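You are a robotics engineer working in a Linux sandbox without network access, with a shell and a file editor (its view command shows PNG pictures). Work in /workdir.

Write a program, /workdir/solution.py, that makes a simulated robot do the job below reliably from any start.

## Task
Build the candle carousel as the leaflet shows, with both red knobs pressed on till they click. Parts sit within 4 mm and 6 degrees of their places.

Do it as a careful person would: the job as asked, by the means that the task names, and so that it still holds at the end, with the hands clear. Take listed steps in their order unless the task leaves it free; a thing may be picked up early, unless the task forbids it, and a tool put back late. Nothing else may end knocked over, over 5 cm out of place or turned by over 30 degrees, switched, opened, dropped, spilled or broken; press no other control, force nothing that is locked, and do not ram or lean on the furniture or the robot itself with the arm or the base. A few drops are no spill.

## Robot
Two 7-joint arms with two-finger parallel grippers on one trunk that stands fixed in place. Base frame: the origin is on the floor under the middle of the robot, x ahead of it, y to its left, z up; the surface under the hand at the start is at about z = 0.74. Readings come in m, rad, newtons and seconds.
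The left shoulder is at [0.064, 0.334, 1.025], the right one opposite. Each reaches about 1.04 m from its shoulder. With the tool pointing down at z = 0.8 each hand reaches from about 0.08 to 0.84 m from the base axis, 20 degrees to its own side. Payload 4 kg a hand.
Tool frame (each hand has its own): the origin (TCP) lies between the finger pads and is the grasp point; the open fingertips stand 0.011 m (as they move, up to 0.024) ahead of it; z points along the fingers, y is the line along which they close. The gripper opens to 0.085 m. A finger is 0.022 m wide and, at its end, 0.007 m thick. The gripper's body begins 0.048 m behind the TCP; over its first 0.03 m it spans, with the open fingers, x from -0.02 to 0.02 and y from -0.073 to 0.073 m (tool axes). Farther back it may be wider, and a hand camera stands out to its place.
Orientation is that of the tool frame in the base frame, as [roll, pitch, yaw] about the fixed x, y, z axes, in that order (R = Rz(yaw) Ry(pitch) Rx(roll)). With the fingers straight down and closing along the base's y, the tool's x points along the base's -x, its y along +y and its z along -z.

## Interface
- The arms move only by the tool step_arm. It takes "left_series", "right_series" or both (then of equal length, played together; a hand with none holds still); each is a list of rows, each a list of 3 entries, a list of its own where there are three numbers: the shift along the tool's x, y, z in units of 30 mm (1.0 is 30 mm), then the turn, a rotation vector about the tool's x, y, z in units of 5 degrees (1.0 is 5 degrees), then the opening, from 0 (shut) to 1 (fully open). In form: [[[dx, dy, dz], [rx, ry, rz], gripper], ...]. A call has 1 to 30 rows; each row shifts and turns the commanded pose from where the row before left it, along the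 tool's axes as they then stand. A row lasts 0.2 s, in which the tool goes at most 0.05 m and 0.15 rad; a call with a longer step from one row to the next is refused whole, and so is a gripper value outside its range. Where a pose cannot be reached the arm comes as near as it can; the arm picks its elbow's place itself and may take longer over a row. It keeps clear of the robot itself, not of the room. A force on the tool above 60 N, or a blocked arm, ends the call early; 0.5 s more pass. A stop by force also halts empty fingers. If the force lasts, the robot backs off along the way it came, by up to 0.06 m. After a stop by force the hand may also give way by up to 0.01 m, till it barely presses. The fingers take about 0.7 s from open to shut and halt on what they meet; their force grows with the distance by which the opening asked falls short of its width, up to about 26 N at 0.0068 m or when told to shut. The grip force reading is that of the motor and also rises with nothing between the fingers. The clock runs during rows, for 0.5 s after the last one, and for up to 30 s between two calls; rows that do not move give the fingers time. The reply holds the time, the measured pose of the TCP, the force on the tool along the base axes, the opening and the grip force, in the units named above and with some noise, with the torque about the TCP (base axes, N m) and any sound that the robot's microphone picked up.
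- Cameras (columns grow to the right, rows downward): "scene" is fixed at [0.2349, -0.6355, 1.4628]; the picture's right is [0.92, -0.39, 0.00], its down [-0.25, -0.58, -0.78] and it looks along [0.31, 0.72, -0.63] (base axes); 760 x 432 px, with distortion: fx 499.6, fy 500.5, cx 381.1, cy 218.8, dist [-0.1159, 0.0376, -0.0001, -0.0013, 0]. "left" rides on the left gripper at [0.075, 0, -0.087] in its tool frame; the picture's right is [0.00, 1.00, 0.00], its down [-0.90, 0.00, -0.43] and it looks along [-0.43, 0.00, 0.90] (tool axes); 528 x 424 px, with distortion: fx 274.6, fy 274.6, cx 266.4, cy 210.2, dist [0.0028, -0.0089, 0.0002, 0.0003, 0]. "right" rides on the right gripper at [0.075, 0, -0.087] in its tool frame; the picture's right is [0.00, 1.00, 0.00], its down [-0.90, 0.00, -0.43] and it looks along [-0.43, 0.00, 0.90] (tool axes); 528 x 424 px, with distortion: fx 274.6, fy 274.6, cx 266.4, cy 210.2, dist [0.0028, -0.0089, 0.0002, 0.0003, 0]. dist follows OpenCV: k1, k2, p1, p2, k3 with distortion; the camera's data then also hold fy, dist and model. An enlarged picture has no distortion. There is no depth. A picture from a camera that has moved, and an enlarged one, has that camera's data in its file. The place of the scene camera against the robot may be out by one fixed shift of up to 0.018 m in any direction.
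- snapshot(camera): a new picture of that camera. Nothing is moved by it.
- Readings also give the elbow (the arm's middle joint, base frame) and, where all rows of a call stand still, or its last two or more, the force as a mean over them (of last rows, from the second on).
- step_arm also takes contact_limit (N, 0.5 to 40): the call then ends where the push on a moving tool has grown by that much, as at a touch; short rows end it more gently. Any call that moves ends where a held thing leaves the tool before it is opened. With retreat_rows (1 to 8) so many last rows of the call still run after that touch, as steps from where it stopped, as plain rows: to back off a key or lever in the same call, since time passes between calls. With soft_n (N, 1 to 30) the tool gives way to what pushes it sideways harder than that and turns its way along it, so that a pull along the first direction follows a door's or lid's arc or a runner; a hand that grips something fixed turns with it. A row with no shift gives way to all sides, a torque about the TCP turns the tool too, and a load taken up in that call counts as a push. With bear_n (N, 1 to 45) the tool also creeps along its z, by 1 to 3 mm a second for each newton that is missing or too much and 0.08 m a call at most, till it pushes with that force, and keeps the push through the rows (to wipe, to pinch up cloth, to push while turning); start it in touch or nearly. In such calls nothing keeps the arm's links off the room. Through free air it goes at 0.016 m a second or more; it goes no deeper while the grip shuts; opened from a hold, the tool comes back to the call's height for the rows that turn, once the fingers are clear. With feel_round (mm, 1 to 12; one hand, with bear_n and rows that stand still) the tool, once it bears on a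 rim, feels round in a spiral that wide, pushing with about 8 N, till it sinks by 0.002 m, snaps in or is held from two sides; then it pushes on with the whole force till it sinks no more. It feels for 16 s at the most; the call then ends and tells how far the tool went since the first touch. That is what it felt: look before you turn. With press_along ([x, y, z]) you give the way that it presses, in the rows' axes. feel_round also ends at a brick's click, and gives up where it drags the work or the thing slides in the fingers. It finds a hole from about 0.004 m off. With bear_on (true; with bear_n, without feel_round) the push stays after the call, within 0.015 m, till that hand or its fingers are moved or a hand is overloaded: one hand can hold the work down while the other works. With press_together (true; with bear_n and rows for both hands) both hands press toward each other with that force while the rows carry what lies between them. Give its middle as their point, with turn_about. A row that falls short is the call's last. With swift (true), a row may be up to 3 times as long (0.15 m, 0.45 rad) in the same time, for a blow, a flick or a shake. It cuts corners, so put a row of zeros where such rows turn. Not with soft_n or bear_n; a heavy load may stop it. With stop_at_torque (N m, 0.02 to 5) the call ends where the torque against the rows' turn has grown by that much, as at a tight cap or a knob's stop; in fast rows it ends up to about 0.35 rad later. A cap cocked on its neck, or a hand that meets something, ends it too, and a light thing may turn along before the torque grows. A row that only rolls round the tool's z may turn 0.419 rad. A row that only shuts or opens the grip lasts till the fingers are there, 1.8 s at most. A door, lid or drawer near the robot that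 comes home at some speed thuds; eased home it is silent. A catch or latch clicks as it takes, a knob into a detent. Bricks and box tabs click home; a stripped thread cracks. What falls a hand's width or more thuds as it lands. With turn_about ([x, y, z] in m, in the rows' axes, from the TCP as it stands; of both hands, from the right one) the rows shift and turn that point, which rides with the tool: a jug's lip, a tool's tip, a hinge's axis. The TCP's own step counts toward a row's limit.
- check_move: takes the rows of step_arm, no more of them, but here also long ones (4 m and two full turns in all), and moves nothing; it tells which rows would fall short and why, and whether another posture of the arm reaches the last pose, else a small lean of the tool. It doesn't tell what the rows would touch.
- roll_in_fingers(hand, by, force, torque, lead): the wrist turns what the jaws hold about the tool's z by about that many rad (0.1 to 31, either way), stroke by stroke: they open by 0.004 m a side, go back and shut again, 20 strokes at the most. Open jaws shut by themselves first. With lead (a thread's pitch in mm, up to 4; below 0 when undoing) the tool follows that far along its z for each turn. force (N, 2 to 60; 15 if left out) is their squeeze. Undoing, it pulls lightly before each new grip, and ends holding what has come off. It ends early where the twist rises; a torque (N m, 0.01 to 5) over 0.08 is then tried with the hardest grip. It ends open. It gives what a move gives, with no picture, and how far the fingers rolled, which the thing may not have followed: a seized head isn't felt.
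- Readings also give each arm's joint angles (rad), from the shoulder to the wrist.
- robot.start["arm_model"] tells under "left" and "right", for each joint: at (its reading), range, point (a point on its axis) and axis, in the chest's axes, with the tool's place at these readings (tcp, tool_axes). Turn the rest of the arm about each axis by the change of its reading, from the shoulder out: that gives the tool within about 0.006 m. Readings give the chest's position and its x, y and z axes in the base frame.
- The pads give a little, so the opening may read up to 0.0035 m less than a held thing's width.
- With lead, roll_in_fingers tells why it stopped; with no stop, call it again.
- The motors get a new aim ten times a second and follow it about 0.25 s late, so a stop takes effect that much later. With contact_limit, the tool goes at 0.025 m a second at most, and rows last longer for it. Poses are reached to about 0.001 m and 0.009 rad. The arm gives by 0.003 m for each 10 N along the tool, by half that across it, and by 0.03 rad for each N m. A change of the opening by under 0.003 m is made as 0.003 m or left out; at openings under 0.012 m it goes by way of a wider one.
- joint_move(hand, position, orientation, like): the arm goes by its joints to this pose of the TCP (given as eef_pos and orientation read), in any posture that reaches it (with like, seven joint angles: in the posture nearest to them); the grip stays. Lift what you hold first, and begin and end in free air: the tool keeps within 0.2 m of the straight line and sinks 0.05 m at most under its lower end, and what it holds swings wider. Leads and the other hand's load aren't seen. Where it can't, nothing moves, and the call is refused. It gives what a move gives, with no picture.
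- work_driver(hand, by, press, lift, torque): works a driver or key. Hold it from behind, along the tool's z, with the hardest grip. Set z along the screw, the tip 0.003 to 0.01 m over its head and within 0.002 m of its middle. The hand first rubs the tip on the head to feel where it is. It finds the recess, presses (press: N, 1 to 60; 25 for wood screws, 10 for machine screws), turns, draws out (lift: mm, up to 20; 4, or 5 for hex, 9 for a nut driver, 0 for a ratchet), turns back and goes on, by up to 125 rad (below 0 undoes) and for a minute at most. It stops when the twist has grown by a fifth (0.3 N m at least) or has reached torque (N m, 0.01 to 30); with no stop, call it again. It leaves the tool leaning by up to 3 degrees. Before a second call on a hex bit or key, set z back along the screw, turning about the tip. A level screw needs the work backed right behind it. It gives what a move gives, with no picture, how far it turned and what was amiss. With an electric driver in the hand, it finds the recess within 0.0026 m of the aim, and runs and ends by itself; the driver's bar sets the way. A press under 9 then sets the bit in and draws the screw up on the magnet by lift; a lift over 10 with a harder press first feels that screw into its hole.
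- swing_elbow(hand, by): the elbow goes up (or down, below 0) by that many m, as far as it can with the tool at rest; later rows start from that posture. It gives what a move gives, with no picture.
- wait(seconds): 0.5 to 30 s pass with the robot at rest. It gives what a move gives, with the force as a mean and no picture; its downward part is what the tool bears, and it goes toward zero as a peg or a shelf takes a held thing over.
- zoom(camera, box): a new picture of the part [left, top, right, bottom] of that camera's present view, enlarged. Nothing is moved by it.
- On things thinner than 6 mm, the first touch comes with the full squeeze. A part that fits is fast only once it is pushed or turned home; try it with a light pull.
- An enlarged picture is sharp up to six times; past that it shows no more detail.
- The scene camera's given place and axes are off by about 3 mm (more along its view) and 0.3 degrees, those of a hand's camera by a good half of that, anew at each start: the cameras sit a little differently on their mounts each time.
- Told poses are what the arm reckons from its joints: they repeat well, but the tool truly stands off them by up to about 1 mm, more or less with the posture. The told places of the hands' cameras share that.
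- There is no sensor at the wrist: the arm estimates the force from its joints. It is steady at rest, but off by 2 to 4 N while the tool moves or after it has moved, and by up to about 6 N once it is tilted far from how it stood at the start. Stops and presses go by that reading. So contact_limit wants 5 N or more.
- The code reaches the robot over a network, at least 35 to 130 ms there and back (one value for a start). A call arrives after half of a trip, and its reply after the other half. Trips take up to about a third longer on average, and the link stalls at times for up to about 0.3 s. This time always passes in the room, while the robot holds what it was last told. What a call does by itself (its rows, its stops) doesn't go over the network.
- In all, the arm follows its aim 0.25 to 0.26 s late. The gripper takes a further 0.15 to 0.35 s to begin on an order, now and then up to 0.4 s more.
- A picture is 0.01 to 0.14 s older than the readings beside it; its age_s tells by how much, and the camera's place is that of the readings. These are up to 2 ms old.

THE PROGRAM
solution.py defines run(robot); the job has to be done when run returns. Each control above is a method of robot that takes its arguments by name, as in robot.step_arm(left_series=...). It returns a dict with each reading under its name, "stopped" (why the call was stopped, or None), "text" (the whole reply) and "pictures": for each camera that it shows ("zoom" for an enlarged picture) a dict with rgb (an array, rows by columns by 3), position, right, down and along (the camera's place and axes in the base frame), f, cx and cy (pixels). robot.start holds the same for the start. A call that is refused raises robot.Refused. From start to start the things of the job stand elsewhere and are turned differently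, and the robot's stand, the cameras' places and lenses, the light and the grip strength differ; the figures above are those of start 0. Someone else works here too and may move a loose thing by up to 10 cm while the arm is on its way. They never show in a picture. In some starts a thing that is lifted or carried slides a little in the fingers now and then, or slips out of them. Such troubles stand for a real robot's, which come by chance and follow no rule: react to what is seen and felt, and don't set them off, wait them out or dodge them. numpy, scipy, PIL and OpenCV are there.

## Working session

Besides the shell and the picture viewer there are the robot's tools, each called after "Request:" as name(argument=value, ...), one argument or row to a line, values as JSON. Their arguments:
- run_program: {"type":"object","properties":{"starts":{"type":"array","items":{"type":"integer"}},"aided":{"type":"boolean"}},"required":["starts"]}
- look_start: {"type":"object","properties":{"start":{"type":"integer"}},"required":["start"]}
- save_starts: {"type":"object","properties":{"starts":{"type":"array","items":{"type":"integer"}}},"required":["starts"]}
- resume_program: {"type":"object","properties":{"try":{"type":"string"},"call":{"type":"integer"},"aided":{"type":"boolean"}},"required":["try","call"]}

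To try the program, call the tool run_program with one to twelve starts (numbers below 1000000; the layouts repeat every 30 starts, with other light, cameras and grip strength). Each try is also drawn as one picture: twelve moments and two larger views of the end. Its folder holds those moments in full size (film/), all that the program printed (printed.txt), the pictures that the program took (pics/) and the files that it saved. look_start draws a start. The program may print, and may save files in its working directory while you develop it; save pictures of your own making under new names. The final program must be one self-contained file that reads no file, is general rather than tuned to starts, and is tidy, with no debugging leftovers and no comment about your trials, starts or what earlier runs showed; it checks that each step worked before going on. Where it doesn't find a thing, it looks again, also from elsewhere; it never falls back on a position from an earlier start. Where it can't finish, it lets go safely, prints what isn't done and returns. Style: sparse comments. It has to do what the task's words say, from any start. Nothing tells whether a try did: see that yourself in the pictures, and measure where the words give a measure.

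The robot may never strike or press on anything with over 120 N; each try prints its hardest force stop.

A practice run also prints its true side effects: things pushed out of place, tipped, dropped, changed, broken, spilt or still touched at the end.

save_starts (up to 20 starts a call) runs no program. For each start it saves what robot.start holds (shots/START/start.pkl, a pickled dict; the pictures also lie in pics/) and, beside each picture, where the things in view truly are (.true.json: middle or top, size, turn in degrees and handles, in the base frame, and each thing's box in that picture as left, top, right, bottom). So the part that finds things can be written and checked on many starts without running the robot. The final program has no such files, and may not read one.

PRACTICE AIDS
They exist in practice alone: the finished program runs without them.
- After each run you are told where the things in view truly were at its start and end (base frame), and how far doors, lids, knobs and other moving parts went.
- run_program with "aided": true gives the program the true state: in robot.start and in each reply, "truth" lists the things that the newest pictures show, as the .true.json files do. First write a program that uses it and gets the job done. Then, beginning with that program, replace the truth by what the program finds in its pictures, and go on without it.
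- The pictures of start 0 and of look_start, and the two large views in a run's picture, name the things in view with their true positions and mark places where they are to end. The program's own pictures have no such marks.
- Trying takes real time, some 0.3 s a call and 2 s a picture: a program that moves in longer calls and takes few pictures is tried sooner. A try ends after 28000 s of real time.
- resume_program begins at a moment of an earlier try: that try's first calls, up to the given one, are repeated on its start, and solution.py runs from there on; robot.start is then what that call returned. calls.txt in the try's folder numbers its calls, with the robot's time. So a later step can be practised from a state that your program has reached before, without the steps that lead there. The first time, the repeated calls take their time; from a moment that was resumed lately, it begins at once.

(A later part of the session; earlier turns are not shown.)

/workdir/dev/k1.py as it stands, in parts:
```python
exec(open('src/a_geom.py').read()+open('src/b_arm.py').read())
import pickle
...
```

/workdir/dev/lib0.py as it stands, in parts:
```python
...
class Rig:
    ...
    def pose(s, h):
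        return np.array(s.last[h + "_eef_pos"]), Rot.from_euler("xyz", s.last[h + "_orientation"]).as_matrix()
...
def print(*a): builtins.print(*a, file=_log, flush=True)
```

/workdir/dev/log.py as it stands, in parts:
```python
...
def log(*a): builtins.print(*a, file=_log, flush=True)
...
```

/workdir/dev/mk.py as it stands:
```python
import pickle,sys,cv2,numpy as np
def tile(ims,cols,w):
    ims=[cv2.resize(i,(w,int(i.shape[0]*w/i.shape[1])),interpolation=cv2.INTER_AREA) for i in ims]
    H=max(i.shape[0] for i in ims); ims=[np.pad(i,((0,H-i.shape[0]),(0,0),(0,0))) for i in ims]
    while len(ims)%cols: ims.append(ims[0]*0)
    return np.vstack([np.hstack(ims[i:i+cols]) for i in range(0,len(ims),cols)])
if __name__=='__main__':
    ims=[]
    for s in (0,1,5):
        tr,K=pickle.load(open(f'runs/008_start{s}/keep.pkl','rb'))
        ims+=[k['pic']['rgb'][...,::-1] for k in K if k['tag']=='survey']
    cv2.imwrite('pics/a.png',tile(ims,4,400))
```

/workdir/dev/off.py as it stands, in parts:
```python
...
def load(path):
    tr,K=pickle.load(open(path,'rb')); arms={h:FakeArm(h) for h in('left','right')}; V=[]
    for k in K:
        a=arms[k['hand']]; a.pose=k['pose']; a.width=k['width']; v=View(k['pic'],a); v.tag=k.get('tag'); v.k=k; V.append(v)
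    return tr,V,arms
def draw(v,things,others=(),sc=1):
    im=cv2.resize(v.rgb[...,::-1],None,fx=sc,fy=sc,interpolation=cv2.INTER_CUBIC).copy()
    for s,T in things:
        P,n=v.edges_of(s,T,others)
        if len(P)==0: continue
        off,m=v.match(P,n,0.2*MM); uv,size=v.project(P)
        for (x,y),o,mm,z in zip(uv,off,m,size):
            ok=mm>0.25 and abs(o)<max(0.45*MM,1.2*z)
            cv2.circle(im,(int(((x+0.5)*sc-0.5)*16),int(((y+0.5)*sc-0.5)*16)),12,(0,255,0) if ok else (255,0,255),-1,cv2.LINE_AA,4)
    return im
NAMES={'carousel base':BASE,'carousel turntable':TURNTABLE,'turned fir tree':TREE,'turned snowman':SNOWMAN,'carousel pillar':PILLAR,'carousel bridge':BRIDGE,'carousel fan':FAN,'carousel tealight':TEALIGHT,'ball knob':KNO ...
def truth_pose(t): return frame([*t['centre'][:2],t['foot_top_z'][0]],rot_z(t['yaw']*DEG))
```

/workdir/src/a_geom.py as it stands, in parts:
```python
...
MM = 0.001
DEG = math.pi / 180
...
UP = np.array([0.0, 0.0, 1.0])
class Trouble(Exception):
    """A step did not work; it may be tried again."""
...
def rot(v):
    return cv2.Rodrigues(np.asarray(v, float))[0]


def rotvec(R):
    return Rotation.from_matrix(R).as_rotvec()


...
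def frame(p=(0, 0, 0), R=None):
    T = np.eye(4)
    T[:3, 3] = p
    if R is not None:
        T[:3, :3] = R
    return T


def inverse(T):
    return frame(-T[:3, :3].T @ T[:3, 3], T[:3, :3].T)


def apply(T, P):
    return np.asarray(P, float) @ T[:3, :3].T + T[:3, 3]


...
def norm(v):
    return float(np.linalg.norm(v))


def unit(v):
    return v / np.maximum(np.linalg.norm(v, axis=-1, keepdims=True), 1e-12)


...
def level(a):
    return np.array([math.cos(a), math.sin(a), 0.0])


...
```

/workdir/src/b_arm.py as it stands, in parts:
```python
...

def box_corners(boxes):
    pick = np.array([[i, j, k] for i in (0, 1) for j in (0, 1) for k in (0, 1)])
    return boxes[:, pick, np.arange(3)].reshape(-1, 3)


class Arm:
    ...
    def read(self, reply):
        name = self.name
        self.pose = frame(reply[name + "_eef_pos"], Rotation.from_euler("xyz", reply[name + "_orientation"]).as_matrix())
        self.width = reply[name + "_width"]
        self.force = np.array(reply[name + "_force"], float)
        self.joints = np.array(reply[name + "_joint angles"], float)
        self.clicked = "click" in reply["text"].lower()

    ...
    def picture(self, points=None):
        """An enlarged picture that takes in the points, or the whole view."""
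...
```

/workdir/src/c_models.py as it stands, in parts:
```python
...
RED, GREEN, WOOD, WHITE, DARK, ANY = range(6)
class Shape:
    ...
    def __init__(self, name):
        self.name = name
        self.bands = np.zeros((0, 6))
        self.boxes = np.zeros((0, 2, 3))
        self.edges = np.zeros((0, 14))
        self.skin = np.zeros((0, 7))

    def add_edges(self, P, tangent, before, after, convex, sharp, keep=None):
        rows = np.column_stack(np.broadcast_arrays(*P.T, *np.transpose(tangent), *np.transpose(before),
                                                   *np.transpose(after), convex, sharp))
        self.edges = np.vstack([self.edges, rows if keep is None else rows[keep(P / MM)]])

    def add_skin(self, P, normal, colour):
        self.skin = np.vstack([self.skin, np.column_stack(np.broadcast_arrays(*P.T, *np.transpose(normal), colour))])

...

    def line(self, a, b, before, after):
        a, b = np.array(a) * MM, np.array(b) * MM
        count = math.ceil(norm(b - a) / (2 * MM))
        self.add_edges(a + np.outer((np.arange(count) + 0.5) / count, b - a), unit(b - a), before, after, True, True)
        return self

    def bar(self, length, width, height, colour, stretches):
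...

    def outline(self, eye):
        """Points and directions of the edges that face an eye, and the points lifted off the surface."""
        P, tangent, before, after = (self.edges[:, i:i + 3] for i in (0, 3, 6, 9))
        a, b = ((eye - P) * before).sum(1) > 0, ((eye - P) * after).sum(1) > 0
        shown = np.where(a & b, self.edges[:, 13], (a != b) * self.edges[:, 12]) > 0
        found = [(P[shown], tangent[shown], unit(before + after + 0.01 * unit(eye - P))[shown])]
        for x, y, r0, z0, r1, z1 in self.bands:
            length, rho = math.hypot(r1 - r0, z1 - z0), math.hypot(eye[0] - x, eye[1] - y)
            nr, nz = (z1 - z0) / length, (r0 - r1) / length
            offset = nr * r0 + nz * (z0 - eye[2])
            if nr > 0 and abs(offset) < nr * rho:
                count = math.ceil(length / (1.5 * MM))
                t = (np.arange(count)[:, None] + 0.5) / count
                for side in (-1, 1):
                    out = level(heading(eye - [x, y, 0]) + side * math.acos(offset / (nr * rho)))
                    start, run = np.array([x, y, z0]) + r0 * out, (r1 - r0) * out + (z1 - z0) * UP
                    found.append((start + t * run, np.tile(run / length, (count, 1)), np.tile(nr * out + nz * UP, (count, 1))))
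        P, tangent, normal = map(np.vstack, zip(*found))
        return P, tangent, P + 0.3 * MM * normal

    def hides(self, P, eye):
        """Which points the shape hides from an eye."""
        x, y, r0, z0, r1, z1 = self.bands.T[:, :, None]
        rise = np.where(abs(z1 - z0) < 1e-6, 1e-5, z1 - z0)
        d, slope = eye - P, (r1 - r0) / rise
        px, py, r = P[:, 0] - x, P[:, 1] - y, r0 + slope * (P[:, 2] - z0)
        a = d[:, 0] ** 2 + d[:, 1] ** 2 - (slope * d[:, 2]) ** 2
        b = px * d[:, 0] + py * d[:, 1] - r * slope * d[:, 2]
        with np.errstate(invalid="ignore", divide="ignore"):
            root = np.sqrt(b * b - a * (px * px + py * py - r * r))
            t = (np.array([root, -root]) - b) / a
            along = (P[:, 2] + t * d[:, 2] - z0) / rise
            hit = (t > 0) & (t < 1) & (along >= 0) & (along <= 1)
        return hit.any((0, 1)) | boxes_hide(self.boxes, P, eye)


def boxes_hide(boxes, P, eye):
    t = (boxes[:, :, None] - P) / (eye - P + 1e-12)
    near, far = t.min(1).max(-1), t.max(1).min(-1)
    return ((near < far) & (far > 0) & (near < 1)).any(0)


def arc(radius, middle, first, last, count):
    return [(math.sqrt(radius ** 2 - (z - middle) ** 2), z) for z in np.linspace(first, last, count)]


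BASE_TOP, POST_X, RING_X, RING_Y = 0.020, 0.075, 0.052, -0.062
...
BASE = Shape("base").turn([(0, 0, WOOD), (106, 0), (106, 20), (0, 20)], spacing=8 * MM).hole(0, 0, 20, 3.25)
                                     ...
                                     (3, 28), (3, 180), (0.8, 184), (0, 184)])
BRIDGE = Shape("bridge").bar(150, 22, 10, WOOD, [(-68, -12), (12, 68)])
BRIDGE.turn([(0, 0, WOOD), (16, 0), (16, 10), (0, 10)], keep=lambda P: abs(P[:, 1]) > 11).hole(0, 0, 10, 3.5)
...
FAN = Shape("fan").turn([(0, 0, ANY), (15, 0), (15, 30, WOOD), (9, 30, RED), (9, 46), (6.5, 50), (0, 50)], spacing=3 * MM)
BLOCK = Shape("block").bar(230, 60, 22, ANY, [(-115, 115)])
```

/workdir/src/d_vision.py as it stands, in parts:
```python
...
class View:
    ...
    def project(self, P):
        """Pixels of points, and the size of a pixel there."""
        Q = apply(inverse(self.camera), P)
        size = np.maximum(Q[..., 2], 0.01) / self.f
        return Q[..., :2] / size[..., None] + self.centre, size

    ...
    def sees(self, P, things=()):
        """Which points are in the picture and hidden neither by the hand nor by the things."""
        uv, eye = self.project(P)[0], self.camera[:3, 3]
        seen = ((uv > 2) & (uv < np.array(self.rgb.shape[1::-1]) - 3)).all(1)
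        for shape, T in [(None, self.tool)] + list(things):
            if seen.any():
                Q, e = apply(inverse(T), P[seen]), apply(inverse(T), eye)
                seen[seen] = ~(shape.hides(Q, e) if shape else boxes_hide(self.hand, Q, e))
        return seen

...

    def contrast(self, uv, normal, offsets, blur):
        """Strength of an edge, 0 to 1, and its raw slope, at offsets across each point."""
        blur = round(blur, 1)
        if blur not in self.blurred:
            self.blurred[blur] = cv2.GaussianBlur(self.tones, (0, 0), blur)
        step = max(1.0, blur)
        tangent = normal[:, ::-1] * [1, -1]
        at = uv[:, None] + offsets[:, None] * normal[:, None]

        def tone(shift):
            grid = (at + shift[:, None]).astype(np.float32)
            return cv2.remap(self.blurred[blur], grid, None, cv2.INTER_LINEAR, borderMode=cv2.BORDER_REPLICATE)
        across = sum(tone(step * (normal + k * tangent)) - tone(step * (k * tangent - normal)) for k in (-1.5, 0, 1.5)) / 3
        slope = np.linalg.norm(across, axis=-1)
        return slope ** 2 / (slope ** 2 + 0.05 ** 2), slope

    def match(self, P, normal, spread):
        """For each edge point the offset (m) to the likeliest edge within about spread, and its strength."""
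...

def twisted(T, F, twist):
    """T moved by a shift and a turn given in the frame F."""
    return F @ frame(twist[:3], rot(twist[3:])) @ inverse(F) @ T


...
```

View /workdir/pics/a.png

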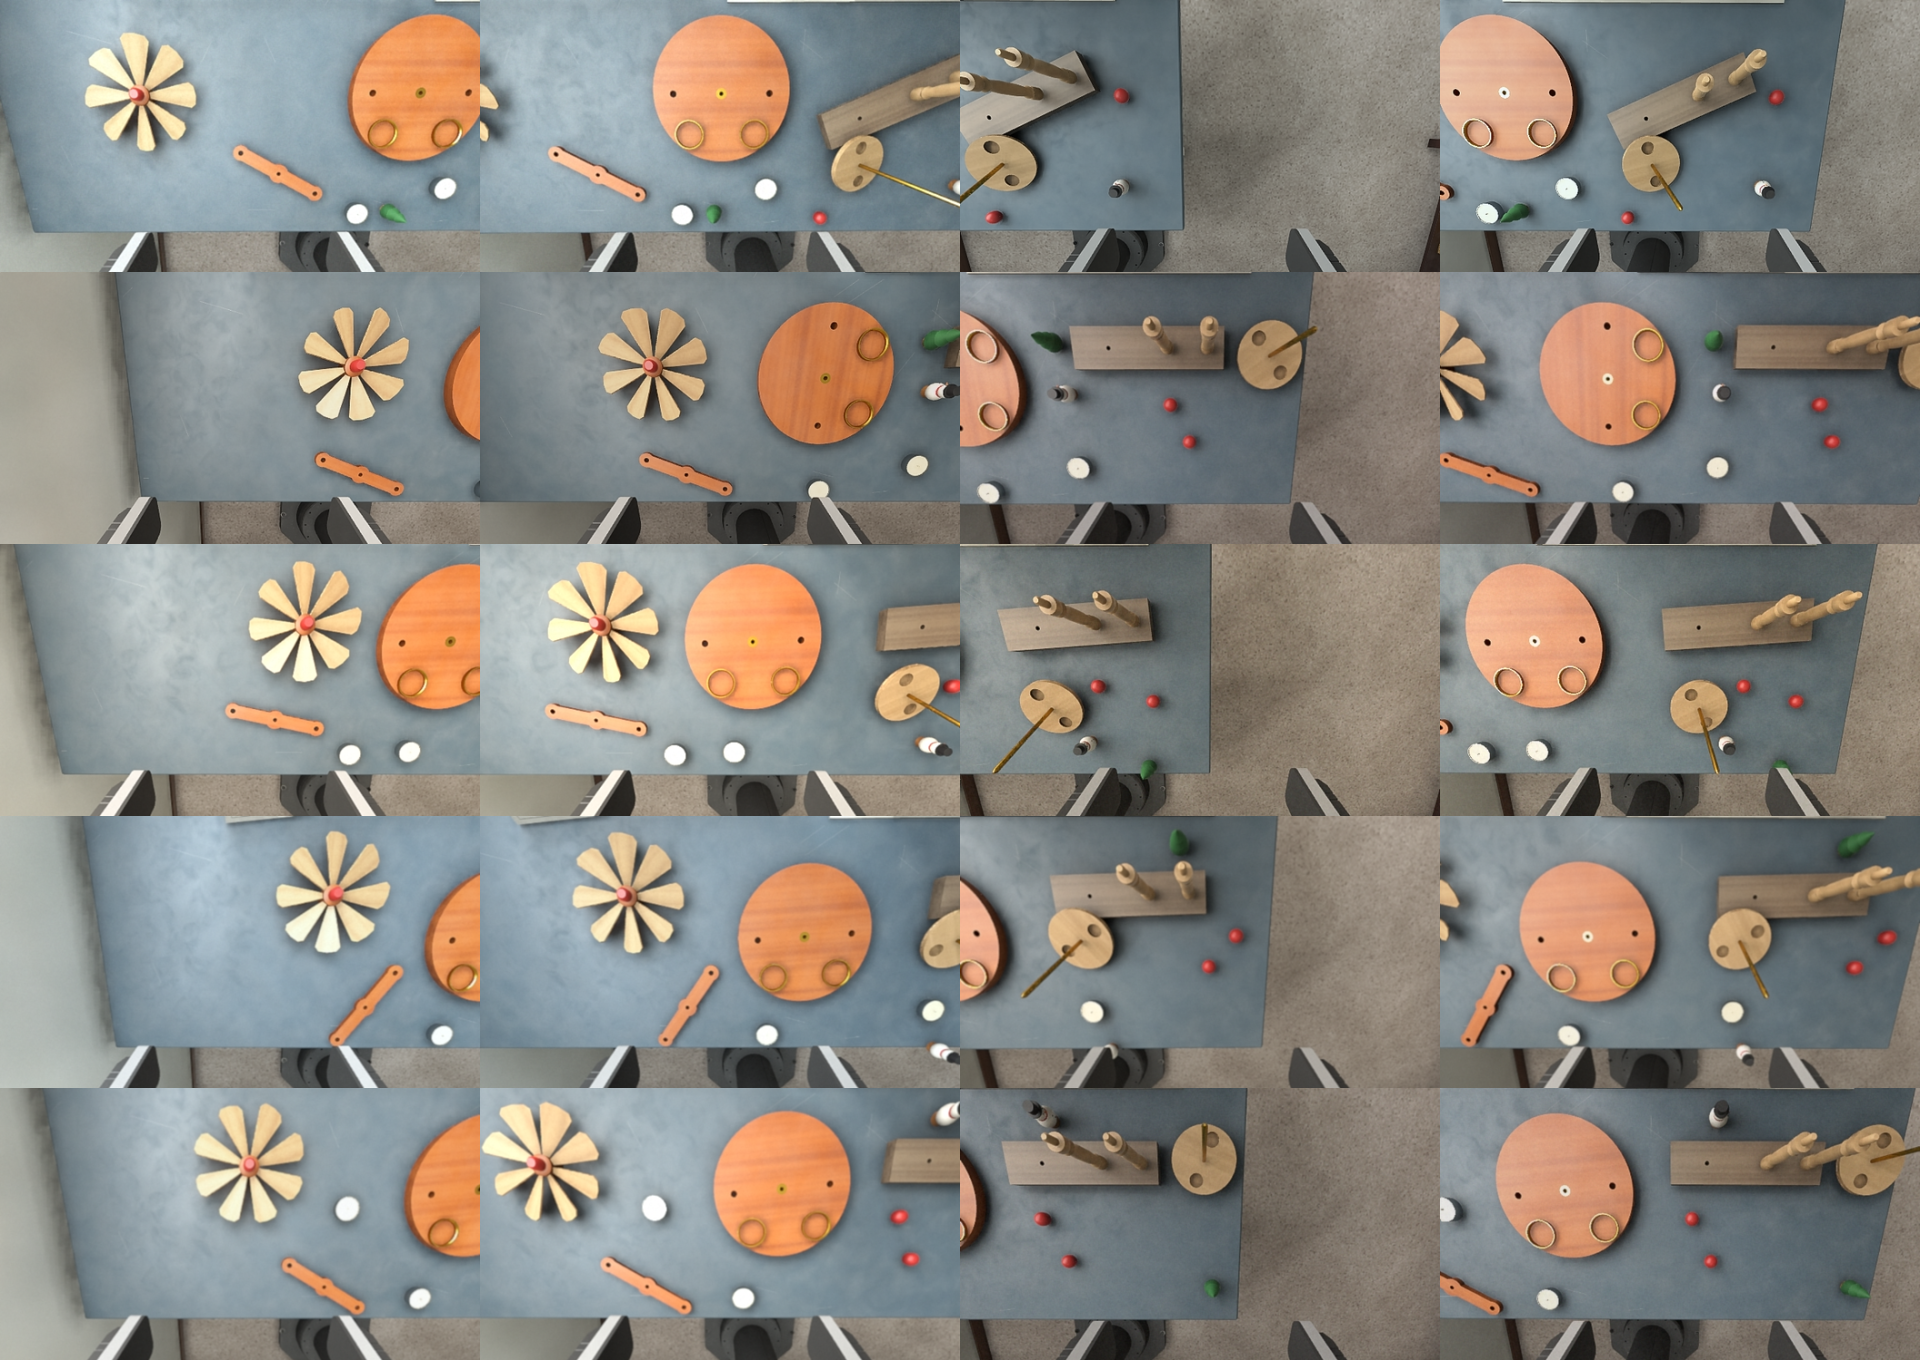

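View /workdir/pics/b.png

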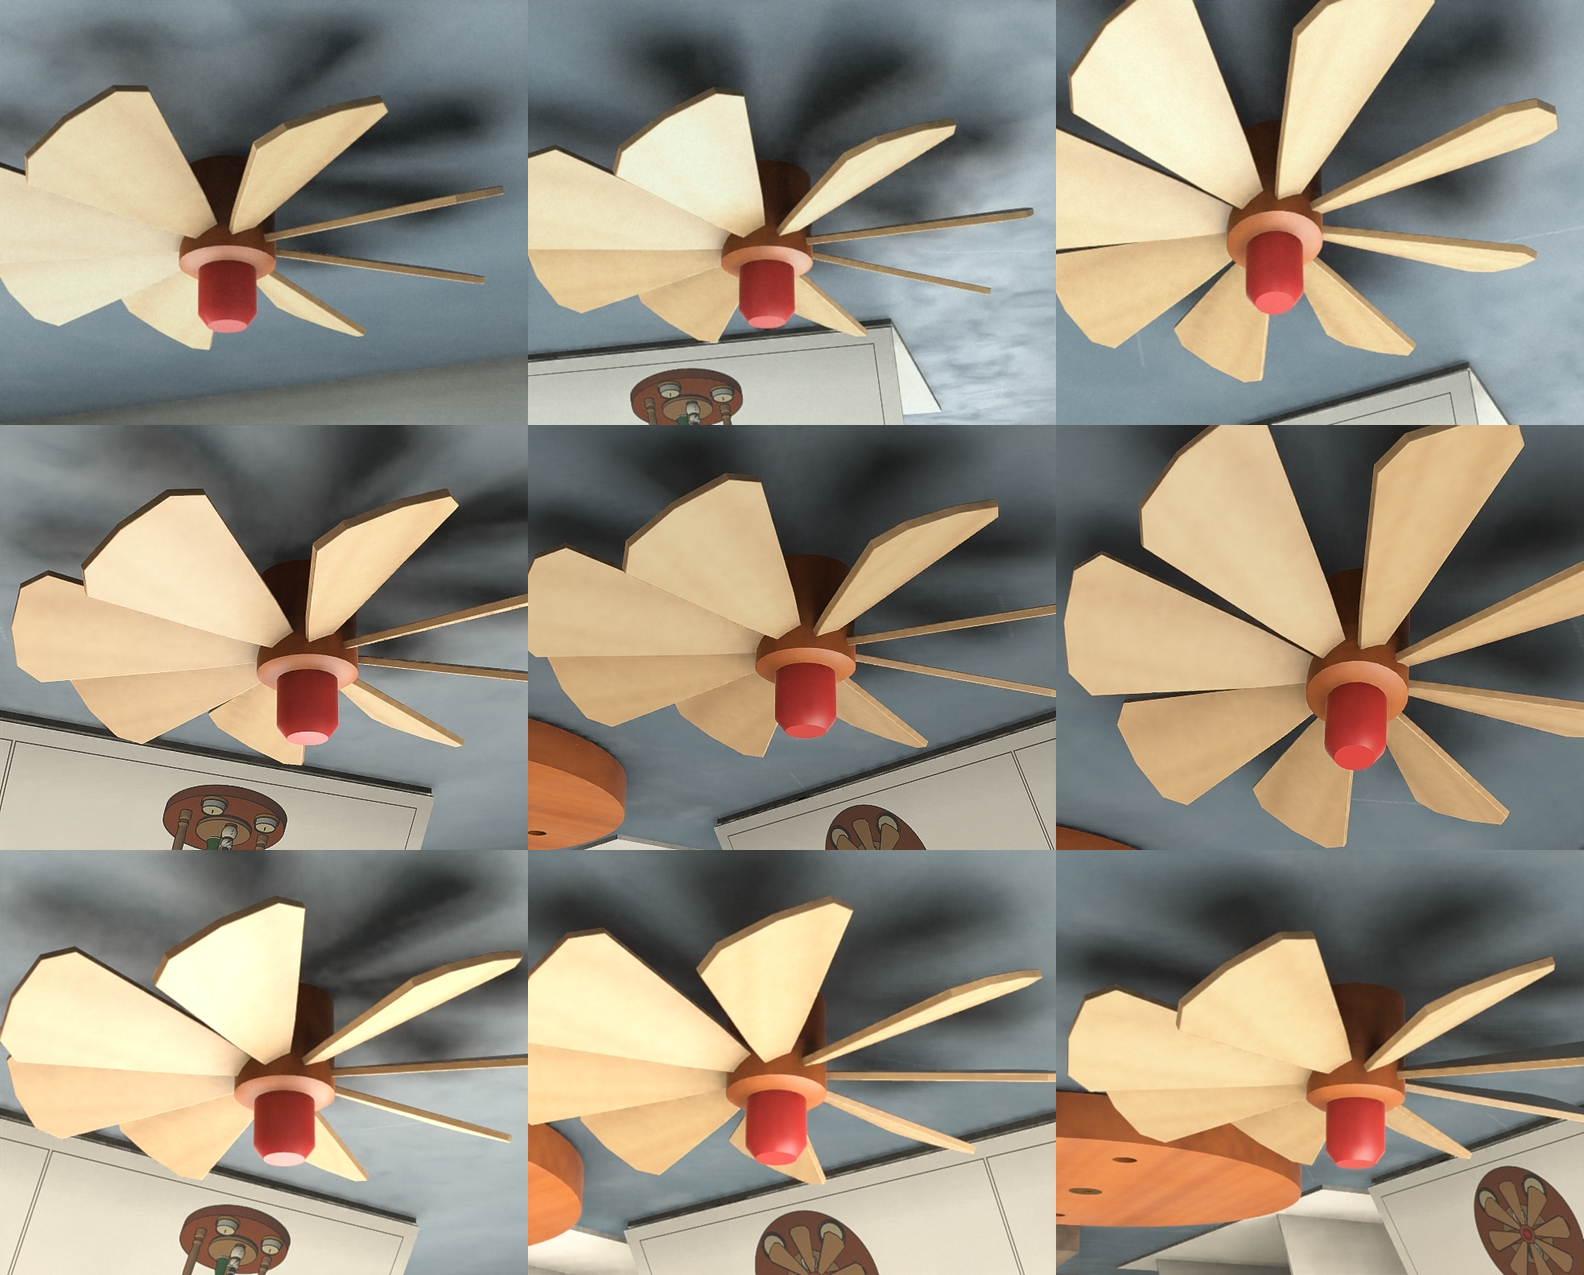

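```bash
cd /workdir && grep -l "blocked" runs/009*/log.txt; cat > dev/o6.py <<'E'
from off import *
for d in sorted(glob.glob('/workdir/runs/00[89]_start*')):
    tr,V,arms=load(d+'/keep.pkl')
    S=[v for v in V if v.tag=='survey']
    out=[]
    for v,ys in ((S[0],np.arange(0.45,0.95,0.002)),(S[2],-np.arange(0.3,0.7,0.002))):
        ed=[]
        for x in (0.42,0.47,0.52,0.6,0.7):
            P=np.column_stack([ys*0+x,ys,ys*0+0.74]); uv=v.project(P)[0]
            c=cv2.remap(cv2.GaussianBlur(v.rgb.astype(np.float32),(0,0),1),uv[None].astype(np.float32),None,cv2.INTER_LINEAR)[0]
            b=np.log((c[:,2]+5)/(c[:,0]+5))
            ok=np.where(b>0.09)[0]
            ed.append(ys[ok.max()] if len(ok) else np.nan)
        out.append(np.nanmedian(ed))
    v=S[1]; xs=np.arange(0.33,0.45,0.001); P=np.column_stack([xs,xs*0+0.14,xs*0+0.74]); uv=v.project(P)[0]
    c=cv2.remap(cv2.GaussianBlur(v.rgb.astype(np.float32),(0,0),1),uv[None].astype(np.float32),None,cv2.INTER_LINEAR)[0]
    fr=xs[np.where(np.log((c[:,2]+5)/(c[:,0]+5))>0.09)[0].min()]
    T={t['name']:t for t in tr}
    print(d[-12:],'%.3f %.3f w %.3f front %.3f'%(*out,out[0]-out[1],fr),'base',T['carousel base']['centre'][1],'fan',T['carousel fan']['centre'][1],'bridge',T['carousel bridge']['centre'][1],'ymin',min(t['centre'][1] for t in tr))
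E
cd dev; python3 o6.py
```

```text
runs/009_start10/log.txt
runs/009_start14/log.txt
runs/009_start16/log.txt
runs/009_start19/log.txt
runs/009_start2/log.txt
runs/009_start4/log.txt
runs/009_start6/log.txt
runs/009_start7/log.txt
runs/009_start9/log.txt
s/008_start0 0.812 -0.382 w 1.194 front 0.392 base 0.185 fan 0.4 bridge 0.444 ymin -0.31
s/008_start1 0.612 -0.584 w 1.196 front 0.393 base -0.077 fan 0.183 bridge 0.265 ymin -0.522
s/008_start5 0.610 -0.584 w 1.194 front 0.390 base -0.064 fan 0.279 bridge 0.228 ymin -0.515
/009_start10 0.710 -0.480 w 1.190 front 0.391 base 0.049 fan 0.386 bridge 0.422 ymin -0.402
/009_start13 0.760 -0.426 w 1.186 front 0.394 base 0.093 fan 0.324 bridge 0.362 ymin -0.336
/009_start14 0.662 -0.530 w 1.192 front 0.386 base 0.009 fan 0.285 bridge 0.204 ymin -0.476
/009_start16 0.612 -0.576 w 1.188 front 0.390 base -0.011 fan 0.215 bridge 0.235 ymin -0.471
/009_start19 0.718 -0.480 w 1.198 front 0.390 base 0.045 fan 0.407 bridge 0.272 ymin -0.435
s/009_start2 0.814 -0.384 w 1.198 front 0.386 base 0.14 fan 0.575 bridge 0.355 ymin -0.29
s/009_start3 0.755 -0.434 w 1.189 front 0.406 base 0.106 fan 0.336 bridge 0.262 ymin -0.271
s/009_start4 0.762 -0.434 w 1.196 front 0.392 base 0.082 fan 0.423 bridge 0.454 ymin -0.364
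s/009_start6 0.716 -0.484 w 1.200 front 0.390 base 0.018 fan 0.323 bridge 0.445 ymin -0.422
s/009_start7 0.606 -0.582 w 1.188 front 0.395 base -0.021 fan 0.249 bridge 0.208 ymin -0.519
s/009_start8 0.758 -0.430 w 1.188 front 0.391 base 0.1 fan 0.338 bridge 0.506 ymin -0.387
s/009_start9 0.614 -0.580 w 1.194 front 0.391 base -0.034 fan 0.26 bridge 0.308 ymin -0.489
```

```bash
cd /workdir && python3 - <<'E'
s=open('src/c_models.py').read()
a=s.index("    def line(");b=s.index("    def outline(")
s=s[:a]+'''    def plate(self, corners, thickness, colour, place=np.eye(4), keep=None):
        """A convex plate; its corners run anticlockwise in the x-y plane of place."""
        corners = apply(place, np.column_stack([corners, np.zeros(len(corners))]) * MM)
        up, thickness = place[:3, 2], thickness * MM
        runs = np.roll(corners, -1, axis=0) - corners
        sides = unit(np.cross(runs, up))
        limits = (sides * corners).sum(1)
        self.solids.append((np.vstack([sides, up, -up]), np.append(limits, [up @ corners[0] + thickness, -up @ corners[0]])))
        grid = apply(place, np.mgrid[-120:121:5, -120:121:5, 0:1].reshape(3, -1).T * MM)
        for face, lift in ((-up, 0), (up, thickness)):
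            self.add_skin(grid[(grid @ sides.T < limits - MM).all(1)] + lift * up, face, colour)
            for corner, run, side in zip(corners, runs, sides):
                count = math.ceil(norm(run) / (2 * MM))
                P = corner + lift * up + np.outer((np.arange(count) + 0.5) / count, run)
                self.add_edges(P, unit(run), face, side, True, True, keep)
                self.add_skin(P[::2], side, ANY)
        return self

'''+s[b:]
s=s.replace("        self.boxes = np.zeros((0, 2, 3))\n","        self.solids = []\n")
s=s.replace('''            hit = (t > 0) & (t < 1) & (along >= 0) & (along <= 1)
        return hit.any((0, 1)) | boxes_hide(self.boxes, P, eye)
''','''            hidden = ((t > 0) & (t < 1) & (along >= 0) & (along <= 1)).any((0, 1))
            for normals, limits in self.solids:
                speed = d @ normals.T
                t = (limits - P @ normals.T) / speed
                hidden |= np.where(speed < 0, t, 0).max(1, initial=0) < np.where(speed > 0, t, 1).min(1, initial=1)
        return hidden
''')
s=s.replace('''def arc(''','''def rectangle(length, width):
    return np.array([[-1, -1], [1, -1], [1, 1], [-1, 1]]) * [length / 2, width / 2]


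def arc(''')
s=s.replace('''.bar(150, 22, 10, WOOD, [(-68, -12), (12, 68)])''','''.plate(rectangle(150, 22), 10, WOOD, keep=lambda P: abs(abs(P[:, 0]) - 40) < 28)''')
s=s.replace('''.bar(230, 60, 22, ANY, [(-115, 115)])''','''.plate(rectangle(230, 60), 22, ANY)''')
s=s.replace('''def boxes_hide(boxes, P, eye):
    t = (boxes[:, :, None] - P) / (eye - P + 1e-12)
    near, far = t.min(1).max(-1), t.max(1).min(-1)
    return ((near < far) & (far > 0) & (near < 1)).any(0)
''','''class Thing:
    def __init__(self, shape, pose):
        self.shape, self.pose = shape, pose

    def moved(self, D):
        return Thing(self.shape, D @ self.pose)

    def at(self, height):
        return apply(self.pose, height * UP)

    @property
    def points(self):
        return apply(self.pose, self.shape.skin[:, :3])

    def hides(self, P, eye):
        T = inverse(self.pose)
        return self.shape.hides(apply(T, P), apply(T, eye))
''')
open('src/c_models.py','w').write(s)
s=open('src/b_arm.py').read()
s=s.replace('''def box_corners''','''def boxes_hide(boxes, P, eye):
    t = (boxes[:, :, None] - P) / (eye - P + 1e-12)
    near, far = t.min(1).max(-1), t.max(1).min(-1)
    return ((near < far) & (far > 0) & (near < 1)).any(0)


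def box_corners''')
open('src/b_arm.py','w').write(s)
s=open('src/d_vision.py').read()
a=s.index("        for shape, T in [(None");b=s.index("    def contrast(")
s=s[:a]+'''        tool = inverse(self.tool)
        seen[seen] = ~boxes_hide(self.hand, apply(tool, P[seen]), apply(tool, eye))
        for thing in things:
            if seen.any():
                seen[seen] = ~thing.hides(P[seen], eye)
        return seen

    def edges_of(self, things, others):
        """Visible edge points of things and their normals in the picture."""
        found = []
        for thing in things:
            P, tangent, lifted = thing.shape.outline(apply(inverse(thing.pose), self.camera[:3, 3]))
            found.append([apply(thing.pose, Q) for Q in (P, P + 1e-4 * tangent, lifted)])
        P, ahead, lifted = map(np.vstack, zip(*found))
        seen = self.sees(lifted, [*things, *others])
        run = self.project(ahead[seen])[0] - self.project(P[seen])[0]
        return P[seen], unit(run[:, ::-1] * [1, -1])

'''+s[b:]
a=s.index("def twisted(")
s=s[:a]+'''def motion(F, twist):
    """The motion that shifts and turns the frame F along and about its own axes."""
    return F @ frame(twist[:3], rot(twist[3:])) @ inverse(F)


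def fit(things, views, give, F=None, others=(), spread=2 * MM):
    """Fits a rigid group to the edges in the views. give: how far (mm, degrees) it may be off along and about F's axes.

    Returns the motion that brings it there and the share of its outline that the pictures bear out."""
    F = things[0].pose if F is None else F
    give = np.array(give) * [MM, MM, MM, DEG, DEG, DEG]
    twist, support = np.zeros(6), 0.0
    for spread in np.geomspace(spread, 0.2 * MM, 8):
        A, b = np.diag(give ** -2.0), -twist / give ** 2
        borne, total = 0.0, 0
        group = [thing.moved(motion(F, twist)) for thing in things]
        for view in views:
            P, normal = view.edges_of(group, others)
            if len(P) < 8:
                continue
            offset, merit = view.match(P, normal, spread)
            size = view.project(P)[1]
            pixel, camera = float(np.median(size)), view.camera
            N = normal @ camera[:3, :2].T
            N = N - camera[:3, 2] * ((N * (P - camera[:3, 3])).sum(1) / (size * view.f))[:, None]
            J = np.hstack([N @ F[:3, :3], np.cross(P - F[:3, 3] - F[:3, :3] @ twist[:3], N) @ F[:3, :3]])
            weight = merit / (1 + (offset / max(spread, pixel)) ** 2)
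            weight *= min(1, 40 / len(P)) / (max(0.15 * MM, 0.5 * pixel) ** 2 + (spread / 3) ** 2)
            A, b = A + J.T @ (J * weight[:, None]), b + J.T @ (weight * offset)
            borne += ((merit > 0.25) & (abs(offset) < max(0.45 * MM, 1.2 * pixel))).sum()
            total += len(P)
        twist, support = twist + np.linalg.solve(A, b), borne / max(total, 1)
    return motion(F, twist), support


def calibrate(arm, views, base, others=()):
    """Finds how the hand camera sits on its mount from views of the base; returns the base's pose."""
    marks = np.array([level(a) * 0.09 + BASE_TOP * UP for a in np.arange(4) * math.pi / 2])
    seen = []
    for view in views:
        found = base
        for spread in (4 * MM, MM):
            D, support = fit([found], [view], (6, 6, 4, 1, 1, 3), others=others, spread=spread)
            found = found.moved(D)
        if support > 0.65:
            seen.append((view.told, apply(inverse(view.camera) @ found.pose, marks)))
    if len(seen) < 4:
        raise Trouble("the base is not seen well enough to check the camera")

    def unpack(x):
        return frame(x[:3] * MM, rot(x[3:6] * MM)), motion(base.pose, x[6:] * MM) @ base.pose

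    def residual(x):
        error, T = unpack(x)
        misses = [(apply(told @ error, P) - apply(T, marks)).ravel() / (0.6 * MM) for told, P in seen]
        return np.concatenate(misses + [x[:3] / 1.5, x[3:6] / 3, x[9:11] / 1.5])
    result = least_squares(residual, np.zeros(12), loss="soft_l1")
    if np.sqrt(np.mean(result.fun ** 2)) > 1.5:
        raise Trouble("the views of the base do not agree")
    arm.camera_error, T = unpack(result.x)
    return T
'''
open('src/d_vision.py','w').write(s)
s=open('dev/off.py').read()
s=s.replace('''    for s,T in things:
        P,n=v.edges_of(s,T,others)''','''    for t in things:
        P,n=v.edges_of([t],[o for o in [*things,*others] if o is not t])''')
s+='''
def truth_thing(t): return Thing(NAMES[t['name']],truth_pose(t))
def loadcal(d):
    tr,V,arms=load(d+'/keep.pkl'); b=truth_thing([t for t in tr if t['name']=='carousel base'][0]); out={}
    for h,a in arms.items():
        out[h]=calibrate(a,[v for v in V if v.tag=='base' and v.arm is a],b)
    return tr,V,arms,out
'''
open('dev/off.py','w').write(s)
E
cat > dev/o7.py <<'E'
from off import *
for d in sorted(glob.glob('/workdir/runs/009_start*')):
    t=time.time()
    tr,V,arms,B=loadcal(d)
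    b=truth_thing(tr[0]).pose
    print(d[-8:],*[ (h,(B[h][:3,3]-b[:3,3])*1000,rotvec(b[:3,:3].T@B[h][:3,:3])/DEG, a.camera_error[:3,3]*1000) for h,a in arms.items()],round(time.time()-t,1))
tr,V,arms,B=loadcal('/workdir/runs/009_start4')
ims=[]
for v in [v for v in V if v.tag=='base'][1:5]:
    t=Thing(BASE,B[v.arm.name]); D,s=fit([t],[v],(1,1,1,.2,.2,.5)); print(s); ims.append(draw(v,[t.moved(D)],sc=2))
cv2.imwrite('/workdir/pics/a.png',tile(ims,2,1000))
E
cd dev; python3 o7.py
```

```text
_start10 ('left', array([-1.49, -0.77,  3.1 ]), array([ 0.03,  0.02, -0.12]), array([-0.18,  0.58, -0.59])) ('right', array([-0.35, -0.36, -0.03]), array([ 0.03,  0.  , -0.02]), array([ 1.16, -1.19, -1.21])) 0.8
_start13 ('left', array([-0.29,  0.94,  0.65]), array([ 0.01,  0.  , -0.12]), array([ 1.22,  0.72, -0.5 ])) ('right', array([-1.51,  1.41, -0.3 ]), array([-0.01,  0.02, -0.19]), array([ 0.08,  1.66, -3.31])) 0.7
_start14 ('left', array([-0.51,  0.45,  0.78]), array([ 0.01, -0.01, -0.08]), array([-0.11, -0.79, -1.39])) ('right', array([-0.12,  1.32,  1.1 ]), array([ 0.04,  0.03, -0.11]), array([ 0.41, -0.71,  2.4 ])) 0.7
_start16 ('left', array([-0.02,  0.01,  0.86]), array([ 0.01, -0.02, -0.14]), array([ 0.41,  0.45, -0.01])) ('right', array([ 0.01,  0.82, -0.67]), array([ 0.04, -0.02, -0.11]), array([ 1.88,  0.16, -0.46])) 0.8
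_start19 ('left', array([-0.  ,  0.74, -0.66]), array([ 0.01,  0.02, -0.45]), array([1.31, 0.3 , 4.36])) ('right', array([-0.4 ,  0.21,  0.26]), array([-0.  ,  0.01, -0.25]), array([ 0.4 , -1.31,  2.02])) 0.7
9_start2 ('left', array([-0.46,  0.1 ,  1.13]), array([ 0.03, -0.03,  0.19]), array([ 0.33, -1.62, -0.88])) ('right', array([-0.12, -0.28, -0.03]), array([ 0.01, -0.02,  0.08]), array([ 0.68, -0.1 , -1.9 ])) 0.7
9_start3 ('left', array([0.31, 0.45, 1.02]), array([0.05, 0.02, 0.28]), array([-2.43, -0.19,  0.79])) ('right', array([ 0.66,  0.87, -0.11]), array([0.08, 0.01, 0.34]), array([-0.66,  0.7 ,  0.69])) 0.7
9_start4 ('left', array([ 0.35, -0.88,  1.38]), array([ 0.04, -0.03, -0.04]), array([ 0.63,  0.66, -0.07])) ('right', array([-0.22,  0.11, -0.03]), array([ 0.03, -0.  , -0.03]), array([-0.82, -0.35, -1.3 ])) 0.7
9_start6 ('left', array([ 0.82, -0.29,  1.44]), array([ 0.09, -0.02, -0.24]), array([ 0.24, -0.15,  3.22])) ('right', array([-0.26,  0.35, -0.08]), array([ 0.04, -0.01, -0.16]), array([-0.08, -0.54, -2.49])) 0.7
9_start7 ('left', array([-0.2 , -0.01,  0.46]), array([0.  , 0.01, 0.28]), array([-0.1 ,  1.11, -2.02])) ('right', array([-0.12, -0.27,  0.95]), array([0.01, 0.01, 0.3 ]), array([-0.04,  0.04,  1.75])) 0.7
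9_start8 ('left', array([ 0.66, -0.08,  1.17]), array([ 0.03, -0.02,  0.09]), array([-2.15,  0.44, -0.27])) ('right', array([ 0.38, -0.29, -0.05]), array([ 0.03,  0.01, -0.01]), array([ 0.13,  0.38, -0.63])) 0.7
9_start9 ('left', array([0.08, 0.42, 0.61]), array([ 0.  , -0.  , -0.06]), array([-0.07,  0.86, -0.26])) ('right', array([-2.06, -0.17,  1.61]), array([-0.04,  0.01, -0.17]), array([ 0.16,  1.47, -4.14])) 0.7
0.9155629139072847
0.9629005059021922
0.9831460674157303
0.9878892733564014
```

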